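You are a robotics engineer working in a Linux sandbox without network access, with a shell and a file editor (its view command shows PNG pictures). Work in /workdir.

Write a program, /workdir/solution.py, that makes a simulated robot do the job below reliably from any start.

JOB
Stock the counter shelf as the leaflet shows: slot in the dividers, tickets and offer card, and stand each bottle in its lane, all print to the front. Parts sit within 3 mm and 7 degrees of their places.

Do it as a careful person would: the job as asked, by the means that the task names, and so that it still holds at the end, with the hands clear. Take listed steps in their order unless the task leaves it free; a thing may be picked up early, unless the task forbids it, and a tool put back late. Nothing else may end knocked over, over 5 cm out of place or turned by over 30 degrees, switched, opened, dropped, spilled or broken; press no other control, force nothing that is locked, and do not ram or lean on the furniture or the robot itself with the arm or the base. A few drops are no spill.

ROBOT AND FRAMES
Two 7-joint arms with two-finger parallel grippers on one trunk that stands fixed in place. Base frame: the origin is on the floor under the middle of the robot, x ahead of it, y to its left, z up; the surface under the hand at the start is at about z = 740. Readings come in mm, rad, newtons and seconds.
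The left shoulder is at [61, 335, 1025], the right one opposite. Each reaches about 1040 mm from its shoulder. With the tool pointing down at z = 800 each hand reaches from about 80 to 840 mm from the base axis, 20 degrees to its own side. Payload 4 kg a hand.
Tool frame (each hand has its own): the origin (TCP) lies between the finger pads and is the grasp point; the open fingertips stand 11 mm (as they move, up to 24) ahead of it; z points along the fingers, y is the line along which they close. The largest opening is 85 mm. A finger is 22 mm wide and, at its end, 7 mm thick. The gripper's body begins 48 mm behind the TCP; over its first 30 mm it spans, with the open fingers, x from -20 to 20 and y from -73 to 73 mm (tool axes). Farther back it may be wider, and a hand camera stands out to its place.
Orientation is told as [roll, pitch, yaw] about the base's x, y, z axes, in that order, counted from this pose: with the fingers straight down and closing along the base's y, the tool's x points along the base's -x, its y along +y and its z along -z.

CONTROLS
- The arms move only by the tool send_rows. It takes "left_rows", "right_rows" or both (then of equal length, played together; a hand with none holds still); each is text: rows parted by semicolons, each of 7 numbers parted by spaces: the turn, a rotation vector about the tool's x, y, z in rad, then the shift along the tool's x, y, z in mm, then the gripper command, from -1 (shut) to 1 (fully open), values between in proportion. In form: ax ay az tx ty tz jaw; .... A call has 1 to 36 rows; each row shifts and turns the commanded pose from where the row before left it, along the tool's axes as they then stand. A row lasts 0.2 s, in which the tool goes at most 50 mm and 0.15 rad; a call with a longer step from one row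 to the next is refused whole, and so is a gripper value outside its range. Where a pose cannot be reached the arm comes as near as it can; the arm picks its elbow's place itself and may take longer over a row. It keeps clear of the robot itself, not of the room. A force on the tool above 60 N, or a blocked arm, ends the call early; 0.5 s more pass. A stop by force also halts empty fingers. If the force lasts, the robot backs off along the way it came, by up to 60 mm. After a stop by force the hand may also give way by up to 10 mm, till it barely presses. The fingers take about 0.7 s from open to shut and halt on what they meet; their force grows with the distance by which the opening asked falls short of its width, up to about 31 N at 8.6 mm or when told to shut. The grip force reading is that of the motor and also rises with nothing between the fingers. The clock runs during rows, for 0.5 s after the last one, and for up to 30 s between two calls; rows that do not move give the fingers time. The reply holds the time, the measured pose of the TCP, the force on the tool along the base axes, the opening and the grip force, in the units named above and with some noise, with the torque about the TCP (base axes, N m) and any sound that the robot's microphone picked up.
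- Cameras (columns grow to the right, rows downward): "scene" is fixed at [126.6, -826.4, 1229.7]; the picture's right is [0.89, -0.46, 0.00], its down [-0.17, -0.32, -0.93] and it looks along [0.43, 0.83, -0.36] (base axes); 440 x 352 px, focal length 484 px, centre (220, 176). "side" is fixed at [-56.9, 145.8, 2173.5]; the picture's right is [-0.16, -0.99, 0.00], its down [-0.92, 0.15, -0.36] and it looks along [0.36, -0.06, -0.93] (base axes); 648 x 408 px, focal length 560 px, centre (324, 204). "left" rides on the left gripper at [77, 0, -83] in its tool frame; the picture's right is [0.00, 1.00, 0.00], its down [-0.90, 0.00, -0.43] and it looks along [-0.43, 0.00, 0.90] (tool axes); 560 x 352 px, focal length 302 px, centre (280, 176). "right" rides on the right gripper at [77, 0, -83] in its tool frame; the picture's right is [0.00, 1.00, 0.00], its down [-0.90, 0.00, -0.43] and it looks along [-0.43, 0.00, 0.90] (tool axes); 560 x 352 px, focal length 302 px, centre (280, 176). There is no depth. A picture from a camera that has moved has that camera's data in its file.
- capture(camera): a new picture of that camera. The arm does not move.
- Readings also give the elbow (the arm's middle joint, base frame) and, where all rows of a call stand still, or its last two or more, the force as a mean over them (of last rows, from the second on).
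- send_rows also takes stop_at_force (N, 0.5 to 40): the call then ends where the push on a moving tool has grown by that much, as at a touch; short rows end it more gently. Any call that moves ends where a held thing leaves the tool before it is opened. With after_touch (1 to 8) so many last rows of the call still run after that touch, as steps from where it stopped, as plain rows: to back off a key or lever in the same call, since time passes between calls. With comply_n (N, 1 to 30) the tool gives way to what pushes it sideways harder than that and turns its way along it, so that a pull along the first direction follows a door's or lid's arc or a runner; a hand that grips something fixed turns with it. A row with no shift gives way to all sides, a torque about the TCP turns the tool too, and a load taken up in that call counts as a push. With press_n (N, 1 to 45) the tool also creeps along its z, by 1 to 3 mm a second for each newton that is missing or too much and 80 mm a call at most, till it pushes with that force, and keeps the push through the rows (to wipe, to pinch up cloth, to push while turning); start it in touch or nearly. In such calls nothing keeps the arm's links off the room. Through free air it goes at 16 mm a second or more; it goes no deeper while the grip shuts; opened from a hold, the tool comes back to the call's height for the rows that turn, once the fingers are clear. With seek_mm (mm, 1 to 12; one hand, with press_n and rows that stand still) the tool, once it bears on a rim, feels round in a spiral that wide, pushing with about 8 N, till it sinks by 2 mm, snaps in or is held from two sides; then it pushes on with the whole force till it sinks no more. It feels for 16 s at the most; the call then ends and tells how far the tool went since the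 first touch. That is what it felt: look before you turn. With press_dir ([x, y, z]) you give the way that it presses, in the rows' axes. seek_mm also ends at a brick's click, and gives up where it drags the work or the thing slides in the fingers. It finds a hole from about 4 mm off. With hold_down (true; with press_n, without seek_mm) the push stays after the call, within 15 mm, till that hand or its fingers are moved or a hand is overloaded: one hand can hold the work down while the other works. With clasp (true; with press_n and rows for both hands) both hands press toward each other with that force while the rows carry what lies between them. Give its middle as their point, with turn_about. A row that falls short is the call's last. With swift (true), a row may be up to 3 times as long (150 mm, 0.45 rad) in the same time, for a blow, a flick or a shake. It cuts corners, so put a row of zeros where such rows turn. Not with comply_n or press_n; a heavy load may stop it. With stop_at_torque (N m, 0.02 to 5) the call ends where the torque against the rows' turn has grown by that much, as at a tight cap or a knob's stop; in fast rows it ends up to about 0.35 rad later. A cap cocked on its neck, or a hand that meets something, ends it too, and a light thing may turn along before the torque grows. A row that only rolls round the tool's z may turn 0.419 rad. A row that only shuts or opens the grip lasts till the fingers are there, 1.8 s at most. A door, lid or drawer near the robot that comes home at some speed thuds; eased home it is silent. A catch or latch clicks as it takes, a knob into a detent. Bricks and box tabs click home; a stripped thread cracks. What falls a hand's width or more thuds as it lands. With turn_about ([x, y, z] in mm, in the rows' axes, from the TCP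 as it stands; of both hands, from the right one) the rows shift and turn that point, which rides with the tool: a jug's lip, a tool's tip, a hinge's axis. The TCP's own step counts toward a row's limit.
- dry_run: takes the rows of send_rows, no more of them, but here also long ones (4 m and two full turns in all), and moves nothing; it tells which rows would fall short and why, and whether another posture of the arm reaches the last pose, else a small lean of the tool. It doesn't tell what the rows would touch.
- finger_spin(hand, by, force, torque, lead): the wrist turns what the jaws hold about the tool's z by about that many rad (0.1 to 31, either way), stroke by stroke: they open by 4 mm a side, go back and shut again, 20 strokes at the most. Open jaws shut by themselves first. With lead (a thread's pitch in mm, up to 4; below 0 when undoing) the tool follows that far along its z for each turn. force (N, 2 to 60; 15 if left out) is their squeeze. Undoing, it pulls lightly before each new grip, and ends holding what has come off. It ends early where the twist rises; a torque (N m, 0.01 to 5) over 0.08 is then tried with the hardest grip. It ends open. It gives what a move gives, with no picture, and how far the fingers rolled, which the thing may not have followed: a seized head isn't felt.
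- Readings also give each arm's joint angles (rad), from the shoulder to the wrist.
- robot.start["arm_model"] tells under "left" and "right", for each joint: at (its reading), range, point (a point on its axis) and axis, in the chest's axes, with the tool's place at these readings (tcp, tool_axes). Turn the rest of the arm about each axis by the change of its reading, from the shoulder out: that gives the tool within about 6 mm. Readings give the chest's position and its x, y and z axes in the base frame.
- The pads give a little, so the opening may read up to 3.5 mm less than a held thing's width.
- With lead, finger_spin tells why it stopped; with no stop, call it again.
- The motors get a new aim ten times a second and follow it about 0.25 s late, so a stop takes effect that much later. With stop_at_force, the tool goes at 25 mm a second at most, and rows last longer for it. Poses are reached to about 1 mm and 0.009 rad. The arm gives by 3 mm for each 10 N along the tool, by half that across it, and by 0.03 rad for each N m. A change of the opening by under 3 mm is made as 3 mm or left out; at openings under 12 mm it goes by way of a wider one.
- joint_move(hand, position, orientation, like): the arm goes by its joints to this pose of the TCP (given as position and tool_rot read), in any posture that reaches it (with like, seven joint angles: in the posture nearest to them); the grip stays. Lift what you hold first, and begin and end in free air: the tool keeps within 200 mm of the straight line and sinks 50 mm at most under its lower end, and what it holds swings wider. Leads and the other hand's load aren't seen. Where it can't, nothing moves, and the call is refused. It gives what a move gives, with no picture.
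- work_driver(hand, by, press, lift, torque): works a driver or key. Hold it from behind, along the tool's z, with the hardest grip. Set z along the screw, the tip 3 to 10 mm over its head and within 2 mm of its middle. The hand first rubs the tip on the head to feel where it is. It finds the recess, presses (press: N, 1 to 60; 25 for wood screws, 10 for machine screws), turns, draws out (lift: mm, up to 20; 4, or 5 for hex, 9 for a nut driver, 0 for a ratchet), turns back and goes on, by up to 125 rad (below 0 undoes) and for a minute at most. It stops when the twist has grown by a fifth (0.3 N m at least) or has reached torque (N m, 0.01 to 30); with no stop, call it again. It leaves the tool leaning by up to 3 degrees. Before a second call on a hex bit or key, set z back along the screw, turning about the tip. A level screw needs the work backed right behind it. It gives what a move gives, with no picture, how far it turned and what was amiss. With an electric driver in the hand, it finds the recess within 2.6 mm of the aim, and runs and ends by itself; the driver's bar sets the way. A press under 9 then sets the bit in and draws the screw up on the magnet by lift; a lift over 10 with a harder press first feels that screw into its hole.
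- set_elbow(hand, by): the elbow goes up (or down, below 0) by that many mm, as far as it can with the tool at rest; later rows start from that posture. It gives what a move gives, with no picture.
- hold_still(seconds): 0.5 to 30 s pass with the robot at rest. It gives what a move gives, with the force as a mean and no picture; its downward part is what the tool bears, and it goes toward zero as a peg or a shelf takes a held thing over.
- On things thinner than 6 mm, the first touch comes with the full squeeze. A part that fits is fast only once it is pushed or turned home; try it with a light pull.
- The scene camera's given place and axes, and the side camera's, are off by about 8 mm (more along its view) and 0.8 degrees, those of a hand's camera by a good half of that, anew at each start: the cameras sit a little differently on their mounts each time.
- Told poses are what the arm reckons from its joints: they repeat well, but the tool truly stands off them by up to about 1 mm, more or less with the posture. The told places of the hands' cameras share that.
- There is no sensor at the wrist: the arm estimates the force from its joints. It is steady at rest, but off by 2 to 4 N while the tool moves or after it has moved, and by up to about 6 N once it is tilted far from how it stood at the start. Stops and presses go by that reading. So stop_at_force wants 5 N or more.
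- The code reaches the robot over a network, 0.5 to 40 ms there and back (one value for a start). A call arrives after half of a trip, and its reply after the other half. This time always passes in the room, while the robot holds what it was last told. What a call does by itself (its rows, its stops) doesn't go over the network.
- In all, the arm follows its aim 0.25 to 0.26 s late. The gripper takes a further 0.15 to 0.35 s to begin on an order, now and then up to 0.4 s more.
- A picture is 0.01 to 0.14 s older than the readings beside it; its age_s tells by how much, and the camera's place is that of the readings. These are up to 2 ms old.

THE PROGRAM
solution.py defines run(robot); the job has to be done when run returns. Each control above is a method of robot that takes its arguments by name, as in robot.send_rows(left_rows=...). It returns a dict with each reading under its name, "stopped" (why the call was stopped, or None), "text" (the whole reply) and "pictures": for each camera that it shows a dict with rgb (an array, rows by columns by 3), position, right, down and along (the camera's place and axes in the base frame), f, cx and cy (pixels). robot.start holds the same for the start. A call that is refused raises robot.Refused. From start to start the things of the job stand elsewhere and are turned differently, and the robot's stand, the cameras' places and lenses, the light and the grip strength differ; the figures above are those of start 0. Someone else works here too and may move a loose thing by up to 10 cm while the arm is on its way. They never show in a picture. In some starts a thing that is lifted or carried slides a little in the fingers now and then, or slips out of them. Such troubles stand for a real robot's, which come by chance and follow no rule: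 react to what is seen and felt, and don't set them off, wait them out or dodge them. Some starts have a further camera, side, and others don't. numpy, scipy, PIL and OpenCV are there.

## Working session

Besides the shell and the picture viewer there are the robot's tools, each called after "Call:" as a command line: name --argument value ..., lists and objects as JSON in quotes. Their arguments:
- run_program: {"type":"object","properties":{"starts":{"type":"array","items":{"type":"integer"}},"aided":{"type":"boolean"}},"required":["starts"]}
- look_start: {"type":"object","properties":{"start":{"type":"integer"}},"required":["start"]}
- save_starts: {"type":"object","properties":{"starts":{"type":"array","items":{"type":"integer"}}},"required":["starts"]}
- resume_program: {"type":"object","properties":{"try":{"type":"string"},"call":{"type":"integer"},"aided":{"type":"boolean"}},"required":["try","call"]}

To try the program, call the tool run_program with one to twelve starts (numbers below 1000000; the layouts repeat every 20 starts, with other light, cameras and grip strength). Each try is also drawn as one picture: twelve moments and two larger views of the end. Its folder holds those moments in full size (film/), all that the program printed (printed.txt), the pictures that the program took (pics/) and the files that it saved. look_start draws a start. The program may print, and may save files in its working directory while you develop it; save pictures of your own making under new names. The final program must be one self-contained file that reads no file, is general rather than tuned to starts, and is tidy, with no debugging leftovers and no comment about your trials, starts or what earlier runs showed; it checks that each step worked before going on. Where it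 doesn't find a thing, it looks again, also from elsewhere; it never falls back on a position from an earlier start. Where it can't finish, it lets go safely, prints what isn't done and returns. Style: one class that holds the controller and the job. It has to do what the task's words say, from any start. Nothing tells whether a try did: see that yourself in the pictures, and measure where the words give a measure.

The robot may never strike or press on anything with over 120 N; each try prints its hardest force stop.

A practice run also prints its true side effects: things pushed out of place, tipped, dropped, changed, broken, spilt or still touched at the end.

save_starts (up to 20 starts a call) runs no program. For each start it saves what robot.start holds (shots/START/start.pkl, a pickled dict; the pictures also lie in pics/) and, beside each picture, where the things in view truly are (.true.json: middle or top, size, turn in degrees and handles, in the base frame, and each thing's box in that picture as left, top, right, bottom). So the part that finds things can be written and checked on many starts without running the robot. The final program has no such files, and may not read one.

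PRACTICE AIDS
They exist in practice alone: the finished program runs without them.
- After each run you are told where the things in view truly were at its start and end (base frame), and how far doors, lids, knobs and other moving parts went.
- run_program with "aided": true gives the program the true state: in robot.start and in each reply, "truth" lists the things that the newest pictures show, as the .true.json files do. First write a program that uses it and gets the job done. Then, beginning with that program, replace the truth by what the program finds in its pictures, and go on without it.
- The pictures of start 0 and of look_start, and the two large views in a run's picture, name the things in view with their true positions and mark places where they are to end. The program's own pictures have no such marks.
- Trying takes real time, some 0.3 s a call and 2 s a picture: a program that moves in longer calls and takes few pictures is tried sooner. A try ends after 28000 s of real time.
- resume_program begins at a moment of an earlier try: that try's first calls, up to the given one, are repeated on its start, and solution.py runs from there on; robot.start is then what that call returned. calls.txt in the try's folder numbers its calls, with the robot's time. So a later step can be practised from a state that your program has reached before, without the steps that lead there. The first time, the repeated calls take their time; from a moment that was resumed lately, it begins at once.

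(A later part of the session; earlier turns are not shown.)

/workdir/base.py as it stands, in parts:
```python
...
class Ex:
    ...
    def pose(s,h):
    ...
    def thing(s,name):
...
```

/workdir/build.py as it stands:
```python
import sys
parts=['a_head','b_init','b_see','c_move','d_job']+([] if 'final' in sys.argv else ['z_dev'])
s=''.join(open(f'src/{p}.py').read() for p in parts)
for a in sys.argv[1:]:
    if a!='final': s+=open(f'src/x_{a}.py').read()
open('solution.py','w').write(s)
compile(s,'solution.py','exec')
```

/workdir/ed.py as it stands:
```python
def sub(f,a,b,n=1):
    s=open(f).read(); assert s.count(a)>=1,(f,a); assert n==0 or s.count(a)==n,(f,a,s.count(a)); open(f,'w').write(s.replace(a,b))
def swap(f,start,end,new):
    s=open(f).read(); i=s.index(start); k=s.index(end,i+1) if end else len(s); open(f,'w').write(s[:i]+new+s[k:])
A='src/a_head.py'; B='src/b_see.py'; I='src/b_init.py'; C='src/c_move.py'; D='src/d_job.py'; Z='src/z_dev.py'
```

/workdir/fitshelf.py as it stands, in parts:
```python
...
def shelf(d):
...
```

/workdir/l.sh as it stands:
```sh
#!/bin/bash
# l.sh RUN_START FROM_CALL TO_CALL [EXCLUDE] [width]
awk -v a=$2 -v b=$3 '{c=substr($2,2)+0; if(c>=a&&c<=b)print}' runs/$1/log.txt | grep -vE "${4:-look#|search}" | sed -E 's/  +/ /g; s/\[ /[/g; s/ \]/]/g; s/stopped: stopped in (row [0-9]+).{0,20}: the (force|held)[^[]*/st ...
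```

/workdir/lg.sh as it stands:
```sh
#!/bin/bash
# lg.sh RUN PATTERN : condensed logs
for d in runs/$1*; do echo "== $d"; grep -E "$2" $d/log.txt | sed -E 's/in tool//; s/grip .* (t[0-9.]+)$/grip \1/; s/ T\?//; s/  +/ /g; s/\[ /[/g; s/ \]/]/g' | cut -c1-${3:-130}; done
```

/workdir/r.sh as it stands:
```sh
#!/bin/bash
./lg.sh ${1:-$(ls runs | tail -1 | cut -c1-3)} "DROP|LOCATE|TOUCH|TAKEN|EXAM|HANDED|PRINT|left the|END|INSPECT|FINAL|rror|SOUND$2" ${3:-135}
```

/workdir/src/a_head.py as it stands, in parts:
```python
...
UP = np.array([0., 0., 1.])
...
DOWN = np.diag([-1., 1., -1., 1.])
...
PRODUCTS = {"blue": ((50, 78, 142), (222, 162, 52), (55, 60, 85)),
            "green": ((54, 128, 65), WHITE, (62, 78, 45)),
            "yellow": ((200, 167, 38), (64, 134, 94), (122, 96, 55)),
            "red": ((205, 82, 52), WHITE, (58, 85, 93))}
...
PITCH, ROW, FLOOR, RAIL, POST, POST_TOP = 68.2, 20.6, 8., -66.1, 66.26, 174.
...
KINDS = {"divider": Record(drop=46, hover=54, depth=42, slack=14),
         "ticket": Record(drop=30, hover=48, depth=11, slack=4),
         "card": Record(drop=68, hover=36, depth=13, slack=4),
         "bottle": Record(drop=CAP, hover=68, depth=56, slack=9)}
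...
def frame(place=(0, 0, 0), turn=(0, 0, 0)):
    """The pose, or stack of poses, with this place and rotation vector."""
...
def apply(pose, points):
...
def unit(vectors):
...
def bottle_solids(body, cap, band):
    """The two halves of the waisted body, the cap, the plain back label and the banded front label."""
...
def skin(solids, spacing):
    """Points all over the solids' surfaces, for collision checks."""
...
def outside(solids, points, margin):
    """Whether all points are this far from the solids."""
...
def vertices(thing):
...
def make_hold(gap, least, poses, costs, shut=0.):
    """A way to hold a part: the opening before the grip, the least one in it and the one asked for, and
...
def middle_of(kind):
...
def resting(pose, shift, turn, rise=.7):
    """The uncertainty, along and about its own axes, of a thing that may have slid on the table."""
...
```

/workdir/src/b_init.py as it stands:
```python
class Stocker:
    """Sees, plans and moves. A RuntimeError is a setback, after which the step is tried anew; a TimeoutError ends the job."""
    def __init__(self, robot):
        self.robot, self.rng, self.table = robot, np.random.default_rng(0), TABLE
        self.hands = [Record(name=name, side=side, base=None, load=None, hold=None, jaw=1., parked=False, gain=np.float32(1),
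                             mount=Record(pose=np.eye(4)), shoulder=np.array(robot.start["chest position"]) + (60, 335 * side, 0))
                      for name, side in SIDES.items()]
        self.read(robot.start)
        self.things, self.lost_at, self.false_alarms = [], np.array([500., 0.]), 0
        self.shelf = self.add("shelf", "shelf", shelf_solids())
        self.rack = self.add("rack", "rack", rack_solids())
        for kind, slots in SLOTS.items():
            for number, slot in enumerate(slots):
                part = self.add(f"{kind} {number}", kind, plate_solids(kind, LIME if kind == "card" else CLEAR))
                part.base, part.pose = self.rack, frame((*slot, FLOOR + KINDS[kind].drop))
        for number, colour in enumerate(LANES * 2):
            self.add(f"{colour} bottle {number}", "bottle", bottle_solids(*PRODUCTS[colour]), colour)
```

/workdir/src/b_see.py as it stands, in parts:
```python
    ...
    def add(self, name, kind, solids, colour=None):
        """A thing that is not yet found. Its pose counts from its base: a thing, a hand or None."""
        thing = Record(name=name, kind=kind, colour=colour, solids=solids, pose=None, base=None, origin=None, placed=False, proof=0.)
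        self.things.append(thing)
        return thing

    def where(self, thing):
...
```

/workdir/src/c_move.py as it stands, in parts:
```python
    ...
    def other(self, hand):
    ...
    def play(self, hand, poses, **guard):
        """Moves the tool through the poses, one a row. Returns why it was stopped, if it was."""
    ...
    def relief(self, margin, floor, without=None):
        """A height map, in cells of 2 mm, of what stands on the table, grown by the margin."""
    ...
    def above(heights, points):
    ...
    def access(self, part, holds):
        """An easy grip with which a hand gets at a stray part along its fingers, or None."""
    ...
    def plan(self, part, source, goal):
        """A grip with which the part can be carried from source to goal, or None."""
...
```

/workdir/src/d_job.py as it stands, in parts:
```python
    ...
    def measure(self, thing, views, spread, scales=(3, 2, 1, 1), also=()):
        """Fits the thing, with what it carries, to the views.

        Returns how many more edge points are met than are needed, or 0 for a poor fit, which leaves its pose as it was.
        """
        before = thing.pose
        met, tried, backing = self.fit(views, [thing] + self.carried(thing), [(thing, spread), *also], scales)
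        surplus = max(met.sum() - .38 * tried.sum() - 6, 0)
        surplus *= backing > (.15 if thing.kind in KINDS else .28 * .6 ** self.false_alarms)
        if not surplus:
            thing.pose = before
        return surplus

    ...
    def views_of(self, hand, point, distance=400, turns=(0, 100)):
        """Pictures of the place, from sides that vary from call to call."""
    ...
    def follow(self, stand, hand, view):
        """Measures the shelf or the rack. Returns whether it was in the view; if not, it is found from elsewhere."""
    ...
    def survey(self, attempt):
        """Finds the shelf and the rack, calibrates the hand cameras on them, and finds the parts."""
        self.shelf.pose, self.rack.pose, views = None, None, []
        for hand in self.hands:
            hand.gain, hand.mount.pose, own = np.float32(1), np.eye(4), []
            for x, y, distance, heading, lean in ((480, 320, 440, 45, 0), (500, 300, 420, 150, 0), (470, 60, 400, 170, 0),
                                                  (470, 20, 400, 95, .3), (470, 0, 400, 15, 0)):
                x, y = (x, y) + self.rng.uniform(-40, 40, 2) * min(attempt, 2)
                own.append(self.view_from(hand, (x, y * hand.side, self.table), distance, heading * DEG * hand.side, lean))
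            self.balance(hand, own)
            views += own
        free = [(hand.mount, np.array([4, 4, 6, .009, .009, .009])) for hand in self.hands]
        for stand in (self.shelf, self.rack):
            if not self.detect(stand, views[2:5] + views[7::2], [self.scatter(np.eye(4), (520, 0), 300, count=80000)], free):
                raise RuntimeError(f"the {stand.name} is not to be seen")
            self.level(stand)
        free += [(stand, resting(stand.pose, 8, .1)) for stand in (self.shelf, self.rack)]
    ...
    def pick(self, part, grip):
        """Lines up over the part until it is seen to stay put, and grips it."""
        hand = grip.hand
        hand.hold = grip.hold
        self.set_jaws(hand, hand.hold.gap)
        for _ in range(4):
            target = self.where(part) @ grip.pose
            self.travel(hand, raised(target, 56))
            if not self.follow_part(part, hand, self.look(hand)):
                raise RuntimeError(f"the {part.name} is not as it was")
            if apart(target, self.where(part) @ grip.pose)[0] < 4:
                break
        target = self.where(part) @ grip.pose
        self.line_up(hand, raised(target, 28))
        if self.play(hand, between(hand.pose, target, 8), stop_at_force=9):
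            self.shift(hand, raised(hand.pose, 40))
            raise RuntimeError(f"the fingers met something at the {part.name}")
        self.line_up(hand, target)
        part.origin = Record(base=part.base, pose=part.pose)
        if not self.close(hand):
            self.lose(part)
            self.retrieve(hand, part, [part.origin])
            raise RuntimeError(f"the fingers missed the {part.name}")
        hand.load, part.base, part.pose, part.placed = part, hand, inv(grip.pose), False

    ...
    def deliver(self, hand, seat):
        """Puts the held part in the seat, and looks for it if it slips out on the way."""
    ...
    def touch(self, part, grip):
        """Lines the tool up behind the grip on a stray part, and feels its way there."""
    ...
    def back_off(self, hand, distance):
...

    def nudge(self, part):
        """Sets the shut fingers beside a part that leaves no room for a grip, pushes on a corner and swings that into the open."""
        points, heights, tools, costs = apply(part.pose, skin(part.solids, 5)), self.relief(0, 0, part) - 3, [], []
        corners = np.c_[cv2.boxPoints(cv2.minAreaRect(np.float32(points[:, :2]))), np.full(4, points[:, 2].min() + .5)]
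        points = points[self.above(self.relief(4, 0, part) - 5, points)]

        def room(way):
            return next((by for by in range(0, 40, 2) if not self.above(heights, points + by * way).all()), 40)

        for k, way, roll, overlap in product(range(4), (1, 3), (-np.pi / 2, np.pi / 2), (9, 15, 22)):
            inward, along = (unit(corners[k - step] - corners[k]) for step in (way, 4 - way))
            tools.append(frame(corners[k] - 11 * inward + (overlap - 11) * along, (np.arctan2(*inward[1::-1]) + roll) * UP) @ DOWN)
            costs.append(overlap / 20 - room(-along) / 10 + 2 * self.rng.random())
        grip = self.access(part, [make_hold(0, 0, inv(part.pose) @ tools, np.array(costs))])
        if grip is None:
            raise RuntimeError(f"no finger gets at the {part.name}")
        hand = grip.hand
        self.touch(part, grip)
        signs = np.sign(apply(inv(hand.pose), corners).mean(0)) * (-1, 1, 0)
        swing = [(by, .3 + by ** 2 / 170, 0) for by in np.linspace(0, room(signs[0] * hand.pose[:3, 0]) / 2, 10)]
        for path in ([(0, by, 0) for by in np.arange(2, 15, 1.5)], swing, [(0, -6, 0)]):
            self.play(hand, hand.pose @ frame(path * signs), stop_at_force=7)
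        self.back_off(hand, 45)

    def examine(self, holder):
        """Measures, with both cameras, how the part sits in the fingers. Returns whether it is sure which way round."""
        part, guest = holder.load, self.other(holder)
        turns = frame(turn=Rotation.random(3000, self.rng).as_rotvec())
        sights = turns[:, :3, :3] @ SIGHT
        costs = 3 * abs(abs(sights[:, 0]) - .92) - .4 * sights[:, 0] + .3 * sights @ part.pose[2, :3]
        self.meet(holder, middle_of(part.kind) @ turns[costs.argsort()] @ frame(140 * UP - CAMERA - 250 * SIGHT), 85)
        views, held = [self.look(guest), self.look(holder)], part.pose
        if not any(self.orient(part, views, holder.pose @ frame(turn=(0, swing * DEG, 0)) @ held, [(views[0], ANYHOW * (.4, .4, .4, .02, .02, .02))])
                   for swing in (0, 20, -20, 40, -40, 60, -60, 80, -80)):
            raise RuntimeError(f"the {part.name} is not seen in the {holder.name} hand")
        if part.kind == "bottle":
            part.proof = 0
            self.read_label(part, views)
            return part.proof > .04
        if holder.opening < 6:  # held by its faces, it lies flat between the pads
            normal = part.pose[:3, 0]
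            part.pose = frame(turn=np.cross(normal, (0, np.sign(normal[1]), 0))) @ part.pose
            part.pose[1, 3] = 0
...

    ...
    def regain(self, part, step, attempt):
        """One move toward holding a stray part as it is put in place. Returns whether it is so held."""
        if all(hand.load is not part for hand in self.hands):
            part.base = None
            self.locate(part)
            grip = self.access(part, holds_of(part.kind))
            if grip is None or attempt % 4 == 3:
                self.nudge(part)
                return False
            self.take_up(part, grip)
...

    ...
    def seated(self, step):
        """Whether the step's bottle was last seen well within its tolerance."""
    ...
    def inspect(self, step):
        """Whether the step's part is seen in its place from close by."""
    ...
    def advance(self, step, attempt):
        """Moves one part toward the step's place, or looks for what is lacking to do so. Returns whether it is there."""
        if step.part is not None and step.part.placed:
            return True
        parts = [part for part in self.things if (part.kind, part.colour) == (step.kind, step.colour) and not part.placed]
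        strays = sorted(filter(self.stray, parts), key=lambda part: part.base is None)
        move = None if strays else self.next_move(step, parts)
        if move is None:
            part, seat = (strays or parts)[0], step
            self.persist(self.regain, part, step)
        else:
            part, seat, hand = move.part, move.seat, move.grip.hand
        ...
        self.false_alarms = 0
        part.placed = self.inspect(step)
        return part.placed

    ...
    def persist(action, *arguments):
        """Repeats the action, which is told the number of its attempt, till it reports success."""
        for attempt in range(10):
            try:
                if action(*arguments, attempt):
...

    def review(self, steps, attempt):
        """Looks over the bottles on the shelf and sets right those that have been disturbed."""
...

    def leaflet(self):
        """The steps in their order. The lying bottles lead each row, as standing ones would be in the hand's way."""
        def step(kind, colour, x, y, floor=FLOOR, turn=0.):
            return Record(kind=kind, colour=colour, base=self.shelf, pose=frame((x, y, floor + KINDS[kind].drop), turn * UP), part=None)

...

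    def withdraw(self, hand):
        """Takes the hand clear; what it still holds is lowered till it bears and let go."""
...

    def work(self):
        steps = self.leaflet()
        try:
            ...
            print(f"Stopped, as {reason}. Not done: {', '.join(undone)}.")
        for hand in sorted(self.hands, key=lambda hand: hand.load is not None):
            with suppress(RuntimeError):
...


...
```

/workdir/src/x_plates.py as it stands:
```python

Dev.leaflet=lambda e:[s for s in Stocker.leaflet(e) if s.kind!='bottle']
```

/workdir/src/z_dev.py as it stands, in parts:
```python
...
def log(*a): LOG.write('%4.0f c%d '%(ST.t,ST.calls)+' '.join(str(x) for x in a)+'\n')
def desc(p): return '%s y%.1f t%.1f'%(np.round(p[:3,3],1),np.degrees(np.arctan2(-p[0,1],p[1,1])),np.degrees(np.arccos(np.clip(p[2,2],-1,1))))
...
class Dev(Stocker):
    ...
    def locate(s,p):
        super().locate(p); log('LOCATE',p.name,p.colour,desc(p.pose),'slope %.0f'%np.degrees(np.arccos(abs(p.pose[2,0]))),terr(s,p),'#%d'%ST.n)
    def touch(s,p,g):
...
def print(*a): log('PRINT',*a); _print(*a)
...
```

```bash
cd /workdir && cat > /tmp/e.py <<'EOF'
from ed import *
swap(D,'    def nudge(self','    def examine(','''    def nudge(self, part):
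        """Sets a finger beside a part that leaves no room for a grip, pushes it and swings its corner into the open."""
        points, heights, pushes = apply(part.pose, skin(part.solids, 5)), self.relief(0, 0, part) - 3, []
        corners = np.c_[cv2.boxPoints(cv2.minAreaRect(np.float32(points[:, :2]))), np.full(4, points[:, 2].min() + .5)]
        points = points[self.above(self.relief(4, 0, part) - 5, points)]

        def spare(way):
            """How far it is this way to the middle between the obstacles."""
            ahead, behind = (next((by for by in range(0, 70, 2) if not self.above(heights, points + by * sign * way).all()), 70)
                             for sign in (1, -1))
            return max(ahead - behind, 0) / 2

        for k, step, overlap in product(range(4), (1, 3), (12, 22, 35)):
            inward, along = unit(corners[k - step] - corners[k]), unit(corners[k + step - 4] - corners[k])
            pushes.append((frame(corners[k] + (overlap - 11) * along, np.arctan2(-inward[0], inward[1]) * UP) @ DOWN,
                           2 * self.rng.random() - spare(inward) * overlap / 150 - spare(-along) / overlap))
        tools, costs = map(np.array, zip(*pushes))
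        grip = self.access(part, [make_hold(gap, gap, inv(part.pose) @ tools @ frame((0, -gap / 2 - 10, 0), roll * UP), costs)
                                  for gap, roll in product((0, 18, 32), (0, np.pi))])
        if grip is None:
            raise RuntimeError(f"no finger gets at the {part.name}")
        hand = grip.hand
        self.touch(part, grip)
        outward, inward, _ = (hand.pose[:3, :3] * np.sign(apply(inv(hand.pose), corners).mean(0)) * (-1, 1, 0)).T
        push, swing = np.linspace(2, 4 + max(spare(inward), 10), 15), np.linspace(0, min(spare(outward), 20), 10)
        for shifts in (np.outer(push, inward), np.outer(swing, outward) + np.outer(.3 + swing ** 2 / 170, inward), [-3 * inward]):
            self.play(hand, frame(shifts) @ hand.pose, stop_at_force=7)
        self.back_off(hand, 45)

    def make_room(self, part):
        """Takes a divider that hems the stray part in back to the rack, or else nudges the part."""
        points = apply(part.pose, vertices(part))
        for reach, step in product((12, 34), self.steps):
            if step.done and step.kind == "divider" and not outside(step.part.solids, apply(inv(self.where(step)), points), reach):
                grip = self.plan(step.part, self.where(step.part), self.where(step.part.home))
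                if grip:
                    self.pick(step.part, grip)
                    return self.deliver(grip.hand, step.part.home)
        return self.nudge(part)

''')
sub(D,'''                self.nudge(part)
                return False''','''                self.make_room(part)
                return False''')
sub(I,'''                part.base, part.pose = self.rack, frame((*slot, FLOOR + KINDS[kind].drop))
''','''                part.base, part.pose = self.rack, frame((*slot, FLOOR + KINDS[kind].drop))
                part.home = Record(base=part.base, pose=part.pose)
''')
sub(I,'''bottle_solids(*PRODUCTS[colour]), colour)
''','''bottle_solids(*PRODUCTS[colour]), colour)
        self.steps = self.leaflet()
''')
sub(B,'origin=None, placed=False,','origin=None,')
sub(D,'''        part.origin = Record(base=part.base, pose=part.pose)
''','''        part.origin = Record(base=part.base, pose=part.pose)
        for step in self.steps:
            step.done &= step.part is not part
''')
sub(D,'hand.load, part.base, part.pose, part.placed = part, hand, inv(grip.pose), False','hand.load, part.base, part.pose = part, hand, inv(grip.pose)')
sub(D,'''        if step.part is not None and step.part.placed:
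            return True
        parts = [part for part in self.things if (part.kind, part.colour) == (step.kind, step.colour) and not part.placed]
''','''        parts = [part for part in self.things if (part.kind, part.colour) == (step.kind, step.colour)
                 and not any(other.done and other.part is part for other in self.steps)]
''')
sub(D,'''        part.placed = self.inspect(step)
        return part.placed''','''        step.done = self.inspect(step)
        return step.done''')
swap(D,'    def review(','    def leaflet(','''    def review(self, attempt):
        """Looks over the bottles on the shelf; the steps of those that have been disturbed count as not done."""
        steps = [step for step in self.steps if step.kind == "bottle"]
        hand = steps[-1 - attempt].hand
        views = self.views_of(hand, self.shelf.pose[:2, 3])
        if not self.follow(self.shelf, hand, views[-1]):
            return False
        for step in steps:
            if not (self.measure(step.part, views, resting(step.pose, 2, .05, .03)) and self.seated(step)):
                step.done = self.inspect(step)
        return True

''')
sub(D,'''            return Record(kind=kind, colour=colour, base=self.shelf, pose=frame((x, y, floor + KINDS[kind].drop), turn * UP), part=None)''','''            pose = frame((x, y, floor + KINDS[kind].drop), turn * UP)
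            return Record(kind=kind, colour=colour, base=self.shelf, pose=pose, part=None, hand=None, done=False)''')
swap(D,'    def work(','        for hand in sorted(self.hands, key=lambda hand: hand.load is not None)','''    def complete(self, steps):
        """Does the steps in their order, and again those that have been undone meanwhile."""
        while due := [step for step in steps if not step.done]:
            self.persist(self.advance, due[0])

    def work(self):
        try:
            self.persist(self.survey)
            self.complete(self.steps[:-1])
            self.persist(self.review)
            self.complete(self.steps)
        except TimeoutError as reason:
            undone = [f"{step.colour or ''} {step.kind}".strip() for step in self.steps if not step.done]
            print(f"Stopped, as {reason}. Not done: {', '.join(undone)}.")
''')
open('src/x_plates.py','w').write('''
Dev.leaflet=lambda e:[s for s in Stocker.leaflet(e) if s.kind!='bottle']
Dev.review=lambda *a:True
''')
sub(Z,"log('LOCATE',p.name,p.colour,desc(p.pose)","log('LOCATE',p.name,p.colour,desc(p.pose@middle_of(p.kind))")
EOF
PYTHONPATH=. python /tmp/e.py; grep -n "placed" src/[a-dz]*.py; cat > src/x_exp2.py <<'EOF'

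def work(s):
    s.survey(0); L,R=s.hands; L.parked=True; by={t.name:t for t in s.things}; p=by['divider 0']
    for k,n in ((1,3),(2,2),(0,1)): s.steps[k].part=by['divider %d'%n]; s.steps[k].done=True
    s.lost_at=np.array([490,-26.]); p.pose=p.base=None
    n=[0]; loc=s.locate
    def locate(p):
        n[0]+=1
        if n[0]>5: raise TimeoutError
        loc(p)
    s.locate=locate
    with suppress(TimeoutError): s.complete(s.steps[:4])
Dev.work=work
EOF
python build.py state exp2
```

```text
(no output)
```

Call:
resume_program --try "020_start30" --call 136 --aided true

```text
start 30: the program ran to its end; ended at 810 s after 241 calls; force stops 0; side effects: divider is still touched; picture: runs/028_start30/film.png
truly, at the start (base frame, mm): counter shelf middle [506.0, 52.0, 827.0], turned -84.0 degrees; shelf divider middle [287.0, 143.0, 776.0], turned -81.0 degrees; shelf divider middle [324.0, 149.0, 776.0], turned -81.0 degrees; shelf divider middle [302.0, 42.0, 776.0], turned -81.0 degrees; shelf divider middle [340.0, 48.0, 776.0], turned -81.0 degrees; shelf ticket middle [368.0, -132.0, 768.0], turned -81.0 degrees; shelf ticket middle [318.0, -58.0, 768.0], turned -81.0 degrees; shelf ticket middle [399.0, -86.0, 768.0], turned -81.0 degrees; shelf ticket middle [330.0, -137.0, 768.0], turned -81.0 degrees; shelf ticket middle [356.0, -53.0, 768.0], turned -81.0 degrees; special offer card middle [370.0, 104.0, 787.0], turned -81.0 degrees; small toilet gel bottle middle [419.0, -270.0, 819.0], turned -59.0 degrees; small toilet gel bottle middle [521.0, -348.0, 819.0], turned 121.0 degrees; small floor cleaner bottle middle [432.0, -350.0, 819.0], turned -26.0 degrees; small floor cleaner bottle middle [586.0, -237.0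, 819.0], turned -114.0 degrees; small dish liquid bottle middle [503.0, -253.0, 819.0], turned 51.0 degrees
truly, at the end (base frame, mm): counter shelf middle [506.0, 52.0, 827.0], turned -84.0 degrees; shelf divider middle [504.0, -15.0, 750.0], turned -85.0 degrees; shelf divider middle [343.0, 152.0, 778.0], turned -81.0 degrees; shelf divider middle [156.0, -49.0, 741.0], turned -170.0 degrees; shelf divider middle [502.0, 86.0, 776.0], turned 6.0 degrees; shelf ticket middle [368.0, -132.0, 768.0], turned -81.0 degrees; shelf ticket middle [318.0, -58.0, 768.0], turned -81.0 degrees; shelf ticket middle [399.0, -86.0, 768.0], turned -81.0 degrees; shelf ticket middle [330.0, -137.0, 768.0], turned -81.0 degrees; shelf ticket middle [356.0, -53.0, 768.0], turned -81.0 degrees; special offer card middle [371.0, 104.0, 787.0], turned -81.0 degrees; small toilet gel bottle middle [419.0, -270.0, 819.0], turned -59.0 degrees; small toilet gel bottle middle [521.0, -348.0, 819.0], turned 121.0 degrees; small floor cleaner bottle middle [432.0, -350.0, 819.0], turned -26.0 degrees; small floor cleaner bottle middle [586.0, -237.0, 819.0], turned -114.0 degrees; small dish liquid bottle middle [503.0, -253.0, 819.0], turned 51.0 degrees
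Setback: the divider 2 does not go into its place
Setback: the left hand finds no way
Setback: the left hand finds no way
Setback: the left hand finds no way
```

```bash
cd /workdir && ./r.sh "" "|PICK" | sed 's/the force on the tool changed by as much as//'
```

```text
== runs/028_start30
 279 c19 LOCATE divider 0 None [505.8 -26.9 750.1] y-174.6 t89.4 slope 1 Terr [-0.2 0.1 1.1] -180 tt90 #6
 279 c19 PICK divider 2 None right 0.10 [508.5 19.5 794.5] y95.8 t0.2 grip t11.2
 588 c141 PRINT Setback: the divider 2 does not go into its place
 604 c142 SOUND ['heard: thud']
 639 c160 LOCATE divider 0 None [505.7 -26.5 750.2] y-174.4 t90.7 slope 1 Terr [-0.3 0.5 1.2] -179 tt90 #45
 649 c163 PRINT Setback: the left hand finds no way
 688 c182 LOCATE divider 0 None [505.8 -26.6 750.] y-174.4 t89.2 slope 1 Terr [-0.2 0.4 1.] -179 tt90 #51
 697 c185 PRINT Setback: the left hand finds no way
 736 c204 LOCATE divider 0 None [505.8 -26.6 750.] y5.7 t89.6 slope 0 Terr [-0.2 0.4 1.] 1 tt90 #57
 753 c212 TOUCH right gap 0 tilt 0 at [-0.2 -0.4 2.3] F [1.5, 0.5, 2.0] Terr [-0.1 0.7 0.5] 1 tt90
 801 c236 LOCATE divider 0 None [504.4 -14.5 750.5] y5.6 t89.3 slope 1 Terr [0.4 0.5 0.5] 1 tt90 #64
 810 c239 PRINT Setback: the left hand finds no way
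 810 c241 FINAL d? d0.5 d? d? t? t? t? t? t? b? b? b? b? b? b? b? b? b? b? c?
 810 c241 END real 1656
```

```bash
cd /workdir && ./l.sh 028_start30 19 48 "search|look#" 120 | head -24; ./l.sh 028_start30 139 143; grep -E "DRY" runs/028_start30/log.txt | cut -c1-260 | head -3; ./l.sh 028_start30 158 164 "search|fit" 150
```

```text
c19 fit divider 0 443/449 b0.96 d [-2.1 -1.6 0.5] [-2. -4.1 -1.9] [487.8 -28.6 750.2] y-174.6 t89.4 Terr [-0.2 0.1 1.] -
c19 fit divider 0 301/543 b0.03 d [-0.1 4.5 0.5] [-0.8 3.4 3.5] [524.9 -37.4 749.8] y5.5 t90.6 Terr [1. -12.2 1.] 1 tt90
c19 fit divider 0 227/489 b0.06 d [6.1 3.3 10.2] [-35.5 8.3 6.7] [525.9 -47.6 749.8] y5.4 t90.4 Terr [1.9 -22.3 0.9] 0 t
c19 fit divider 0 441/447 b0.96 d [-0. -0. 0.] [-0. -0. 0.] [487.8 -28.6 750.2] y-174.6 t89.4 Terr [-0.2 0.1 1.1] -180 t
c19 fit divider 0 444/449 b0.97 d [-0. -0. 0.] [0. -0. 0.] [487.8 -28.6 750.2] y5.4 t89.4 Terr [-0.2 0.1 1.] 0 tt90
c19 fit divider 0 443/448 b0.97 d [-0. 0. 0.] [-0. -0. -0.] [523.7 -25.2 749.9] y5.4 t90.6 Terr [-0.2 0.1 1.1] 0 tt90
c19 fit divider 0 446/450 b0.98 d [-0. 0. 0.] [0. -0.1 0.1] [523.7 -25.2 749.8] y-174.6 t90.7 Terr [-0.2 0.1 1.] -180 tt
c19 LOCATE divider 0 None [505.8 -26.9 750.1] y-174.6 t89.4 slope 1 Terr [-0.2 0.1 1.1] -180 tt90 #6
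c19 PICK divider 2 None right 0.10 [508.5 19.5 794.5] y95.8 t0.2 grip [0. 3.3 4.7] y-90.0 t11.2
c24 fit shelf 949/1095 b0.88 d [0.1 -1.1 0.2] [0. -0. 0.1] Terr [-0.9 0.3 0.5] -0 tt0
c32 held w 2.9 Terr [-0.5 0.6 0.8] 0 tt0
c35 fit rack 648/988 b0.57 d [-0.8 0.5 0.] [0. 0. -0.2] 
c40 fit rack 287/823 b0.33 d [1. 0.1 0.2] [0. 0. -0.6] 
c46 fit rack 1928/2651 b0.61 d [-0.1 1.4 -2.] [0. 0. 0.6] [346. 12.3 739.7] y8.9 t0.0 
c46 fit rack 1327/2570 b0.11 d [0.7 4.8 -0.9] [-0. -0. 0.4] [349.6 -10.5 739.8] y8.9 t0.0 
c46 fit rack 1513/2703 b0.09 d [-1.4 -14. -3.5] [0. -0. -0.1] [344.1 24.4 739.8] y8.9 t0.0 
c46 fit rack 1181/2427 b0.22 d [1.3 7.9 0.6] [-0. -0. 0.8] [353.2 -33.4 739.9] y8.9 t0.0 
c46 fit rack 795/2111 b0.18 d [-7.8 -0.4 -1.2] [-0. -0. -2.1] [364.2 -103.1 740.] y8.9 t0.0 
c46 fit rack 1181/2425 b0.22 d [0.4 3.2 -1.8] [-0. -0. 0.6] [353.2 -33.4 739.9] y8.9 t0.0 
c46 fit rack 1176/2419 b0.21 d [0.4 -12.9 -1.8] [-0. -0. 0.6] [353.2 -33.5 739.9] y8.9 t0.0 
c46 fit rack 1946/2663 b0.61 d [-0.1 17.4 -2.] [0. 0. 0.6] [346. 12.3 739.7] y8.9 t0.0 
c46 fit rack 1929/2649 b0.62 d [-0.1 -14.6 -2.] [0. 0. 0.6] [346. 12.3 739.7] y8.9 t0.0 
c46 fit rack 1362/2752 b0.11 d [-0.4 -0.2 -1.9] [0. -0. 0.6] [341.3 42.2 739.8] y8.9 t0.0 
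c46 fit rack 1221/2745 b0.06 d [-0.5 -5.1 -1.9] [0. -0. 0.6] [339.5 53.3 739.8] y8.9 t0.0 
c141 fit rack 1676/2498 b0.62 d [-0.8 -5. -0.3] [0. 0. 0.1] [346. 12.3 739.7] y8.9 t0.0 
c141 fit rack 1189/2549 b0.06 d [-1.8 -0.4 -1.5] [0. 0. -0.4] [341.8 38.8 739.8] y8.9 t0.0 
c141 fit rack 1696/2506 b0.63 d [0.3 14.1 0.2] [0. 0. -0.3] [346. 12.2 739.7] y9.0 t0.1 
c141 fit rack 1109/2352 b0.11 d [0.3 5.8 -1.5] [0. 0. 0.3] [350.6 -17.1 739.8] y8.9 t0.0 
c141 fit rack 1063/2306 b0.06 d [-0.7 7.5 -0.2] [0. 0. 0.1] [351.4 -22.7 739.8] y8.9 t0.0 
c141 fit rack 1185/2370 b0.08 d [-0.7 8.3 -0.3] [0. 0. 0.1] [348.9 -6.2 739.7] y8.9 t0.0 
c141 fit rack 1681/2494 b0.62 d [-0.8 10.9 -0.3] [0. 0. 0.1] [346. 12.3 739.7] y8.9 t0.0 
c141 fit rack 1234/2553 b0.06 d [-0.8 1.9 -0.2] [0. 0. 0.1] [342.4 34.9 739.8] y8.9 t0.0 
c141 fit rack 1078/2564 b0.07 d [-0.9 4.6 -0.2] [0. -0. 0.1] [339.5 53.4 739.8] y8.9 t0.0 
c141 fit rack 1086/2560 b0.11 d [-0.9 -10.7 -0.2] [0. -0. 0.1] [339.3 54.1 739.8] y8.9 t0.0 
c141 PRINT Setback: the divider 2 does not go into its place
c142 SOUND ['heard: thud']
c160 look#45 right [577.4 -55.5 984.4] y158.0 t0.1 w 84.8 q567 [-0.2 1.4 -0.8] model -1.0 s0.50
c160 LOCATE divider 0 None [505.7 -26.5 750.2] y-174.4 t90.7 slope 1 Terr [-0.3 0.5 1.2] -179 tt90 #45
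c163 PRINT Setback: the left hand finds no way
```

```bash
cd /workdir && cat > /tmp/e.py <<'EOF'
from ed import *
sub(D,'''        surplus = max(met.sum() - .38 * tried.sum() - 6, 0)
        surplus *= backing > (.15 if thing.kind in KINDS else .28 * .6 ** self.false_alarms)
''','''        share, least = (.38, .15) if thing.kind in KINDS else (.38 * .8 ** self.false_alarms, .28 * .6 ** self.false_alarms)
        surplus = max(met.sum() - share * tried.sum() - 6, 0) * (backing > least)
''')
sub(D,'''            self.persist(self.regain, part, step)
''','''            if not self.regain(part, step, attempt):
                return False
''')
sub(D,'''        if all(hand.load is not part for hand in self.hands):
            part.base = None
''','''        for hand in self.hands:
            if hand.load is not None and hand.load is not part:
                self.withdraw(hand)
        if all(hand.load is None for hand in self.hands):
            part.base = None
''')
sub(D,'for attempt in range(10):\n            try:','for attempt in range(16):\n            try:')
EOF
PYTHONPATH=. python /tmp/e.py; python build.py state exp2
```

```text
(no output)
```

Call:
resume_program --try "020_start30" --call 136 --aided true

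```text
start 30: the program ran to its end; ended at 643 s after 192 calls; force stops 0; side effects: none; picture: runs/029_start30/film.png
truly, at the start (base frame, mm): counter shelf middle [506.0, 52.0, 827.0], turned -84.0 degrees; shelf divider middle [287.0, 143.0, 776.0], turned -81.0 degrees; shelf divider middle [324.0, 149.0, 776.0], turned -81.0 degrees; shelf divider middle [302.0, 42.0, 776.0], turned -81.0 degrees; shelf divider middle [340.0, 48.0, 776.0], turned -81.0 degrees; shelf ticket middle [368.0, -132.0, 768.0], turned -81.0 degrees; shelf ticket middle [318.0, -58.0, 768.0], turned -81.0 degrees; shelf ticket middle [399.0, -86.0, 768.0], turned -81.0 degrees; shelf ticket middle [330.0, -137.0, 768.0], turned -81.0 degrees; shelf ticket middle [356.0, -53.0, 768.0], turned -81.0 degrees; special offer card middle [370.0, 104.0, 787.0], turned -81.0 degrees; small toilet gel bottle middle [419.0, -270.0, 819.0], turned -59.0 degrees; small toilet gel bottle middle [521.0, -348.0, 819.0], turned 121.0 degrees; small floor cleaner bottle middle [432.0, -350.0, 819.0], turned -26.0 degrees; small floor cleaner bottle middle [586.0, -237.0, 819.0], turned -114.0 degrees; small dish liquid bottle middle [503.0, -253.0, 819.0], turned 51.0 degrees
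truly, at the end (base frame, mm): counter shelf middle [506.0, 52.0, 827.0], turned -84.0 degrees; shelf divider middle [515.0, -49.0, 776.0], turned 6.0 degrees; shelf divider middle [343.0, 152.0, 778.0], turned -81.0 degrees; shelf divider middle [508.0, 18.0, 776.0], turned 6.0 degrees; shelf divider middle [502.0, 86.0, 776.0], turned 6.0 degrees; shelf ticket middle [368.0, -132.0, 768.0], turned -81.0 degrees; shelf ticket middle [318.0, -58.0, 768.0], turned -81.0 degrees; shelf ticket middle [399.0, -86.0, 768.0], turned -81.0 degrees; shelf ticket middle [330.0, -137.0, 768.0], turned -81.0 degrees; shelf ticket middle [356.0, -53.0, 768.0], turned -81.0 degrees; special offer card middle [371.0, 105.0, 787.0], turned -81.0 degrees; small toilet gel bottle middle [419.0, -270.0, 819.0], turned -59.0 degrees; small toilet gel bottle middle [521.0, -348.0, 819.0], turned 121.0 degrees; small floor cleaner bottle middle [432.0, -350.0, 819.0], turned -26.0 degrees; small floor cleaner bottle middle [586.0, -237.0, 819.0], turned -114.0 degrees; small dish liquid bottle middle [503.0, -253.0, 819.0], turned 51.0 degrees
Setback: the divider 2 is not as it was
```

```bash
cd /workdir && ./r.sh "" "|PICK" | sed 's/the force on the tool changed by as much as//'
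```

```text
== runs/029_start30
 279 c19 LOCATE divider 0 None [505.8 -26.9 750.] y5.4 t89.1 slope 1 Terr [-0.2 0.1 1.] 0 tt90 #6
 279 c19 PICK divider 2 None right 0.10 [508.5 19.5 794.5] y95.8 t0.2 grip t11.2
 403 c79 LOCATE divider 0 None [505.8 -26.7 750.2] y5.6 t89.5 slope 1 Terr [-0.2 0.3 1.2] 1 tt90 #19
 431 c90 TOUCH left gap 85.0 tilt 1 at [0.2 -0.2 1.9] F [1.6, -2.6, 3.6] Terr [-0.8 -0.2 -0.1] 1 tt90
 434 c92 TAKEN (84.4, 18.7) 84.4 True
 451 c99 EXAMINE left 84.4 True [0. -0.6 -0.2] [-0. 0.1 -0.2] Terr [-0. 0.5 0.3] -0 tt141 #22
 488 c115 HANDED right 2.9 [-0. 0. 16.7] y90.0 t0.0
 512 c126 EXAMINE right 2.9 True [0. -0.2 0.8] [-0.5 -0. 0.] Terr [-0.4 -0.2 -0.1] 1 tt119 #24
 573 c159 INSPECT divider 0 True [0.1 0.6 -0.] [0. 0.1 0.] Terr [-0.6 0.2 0.4] -0 tt180 real 915 cpu 34
 573 c159 PICK divider 2 None right 0.10 [303.3 44.3 794.5] y8.0 t0.0 grip t11.2
 586 c168 PRINT Setback: the divider 2 is not as it was
 586 c168 PICK divider 2 None right 0.10 [302.8 43.2 793.6] y8.9 t0.0 grip t11.2
 642 c190 INSPECT divider 2 True [-0. 0.7 0.] [0. 0.3 0.] Terr [-0. 0.9 0.5] -0 tt0 real 1059 cpu 51
 642 c192 FINAL d? d0.5 d1.5 d1.6 t? t? t? t? t? b? b? b? b? b? b? b? b? b? b? c?
 642 c192 END real 1061
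```

```bash
cd /workdir && rm -rf src_old029 && cp -r src src_old029 && python build.py
```

```text
(no output)
```

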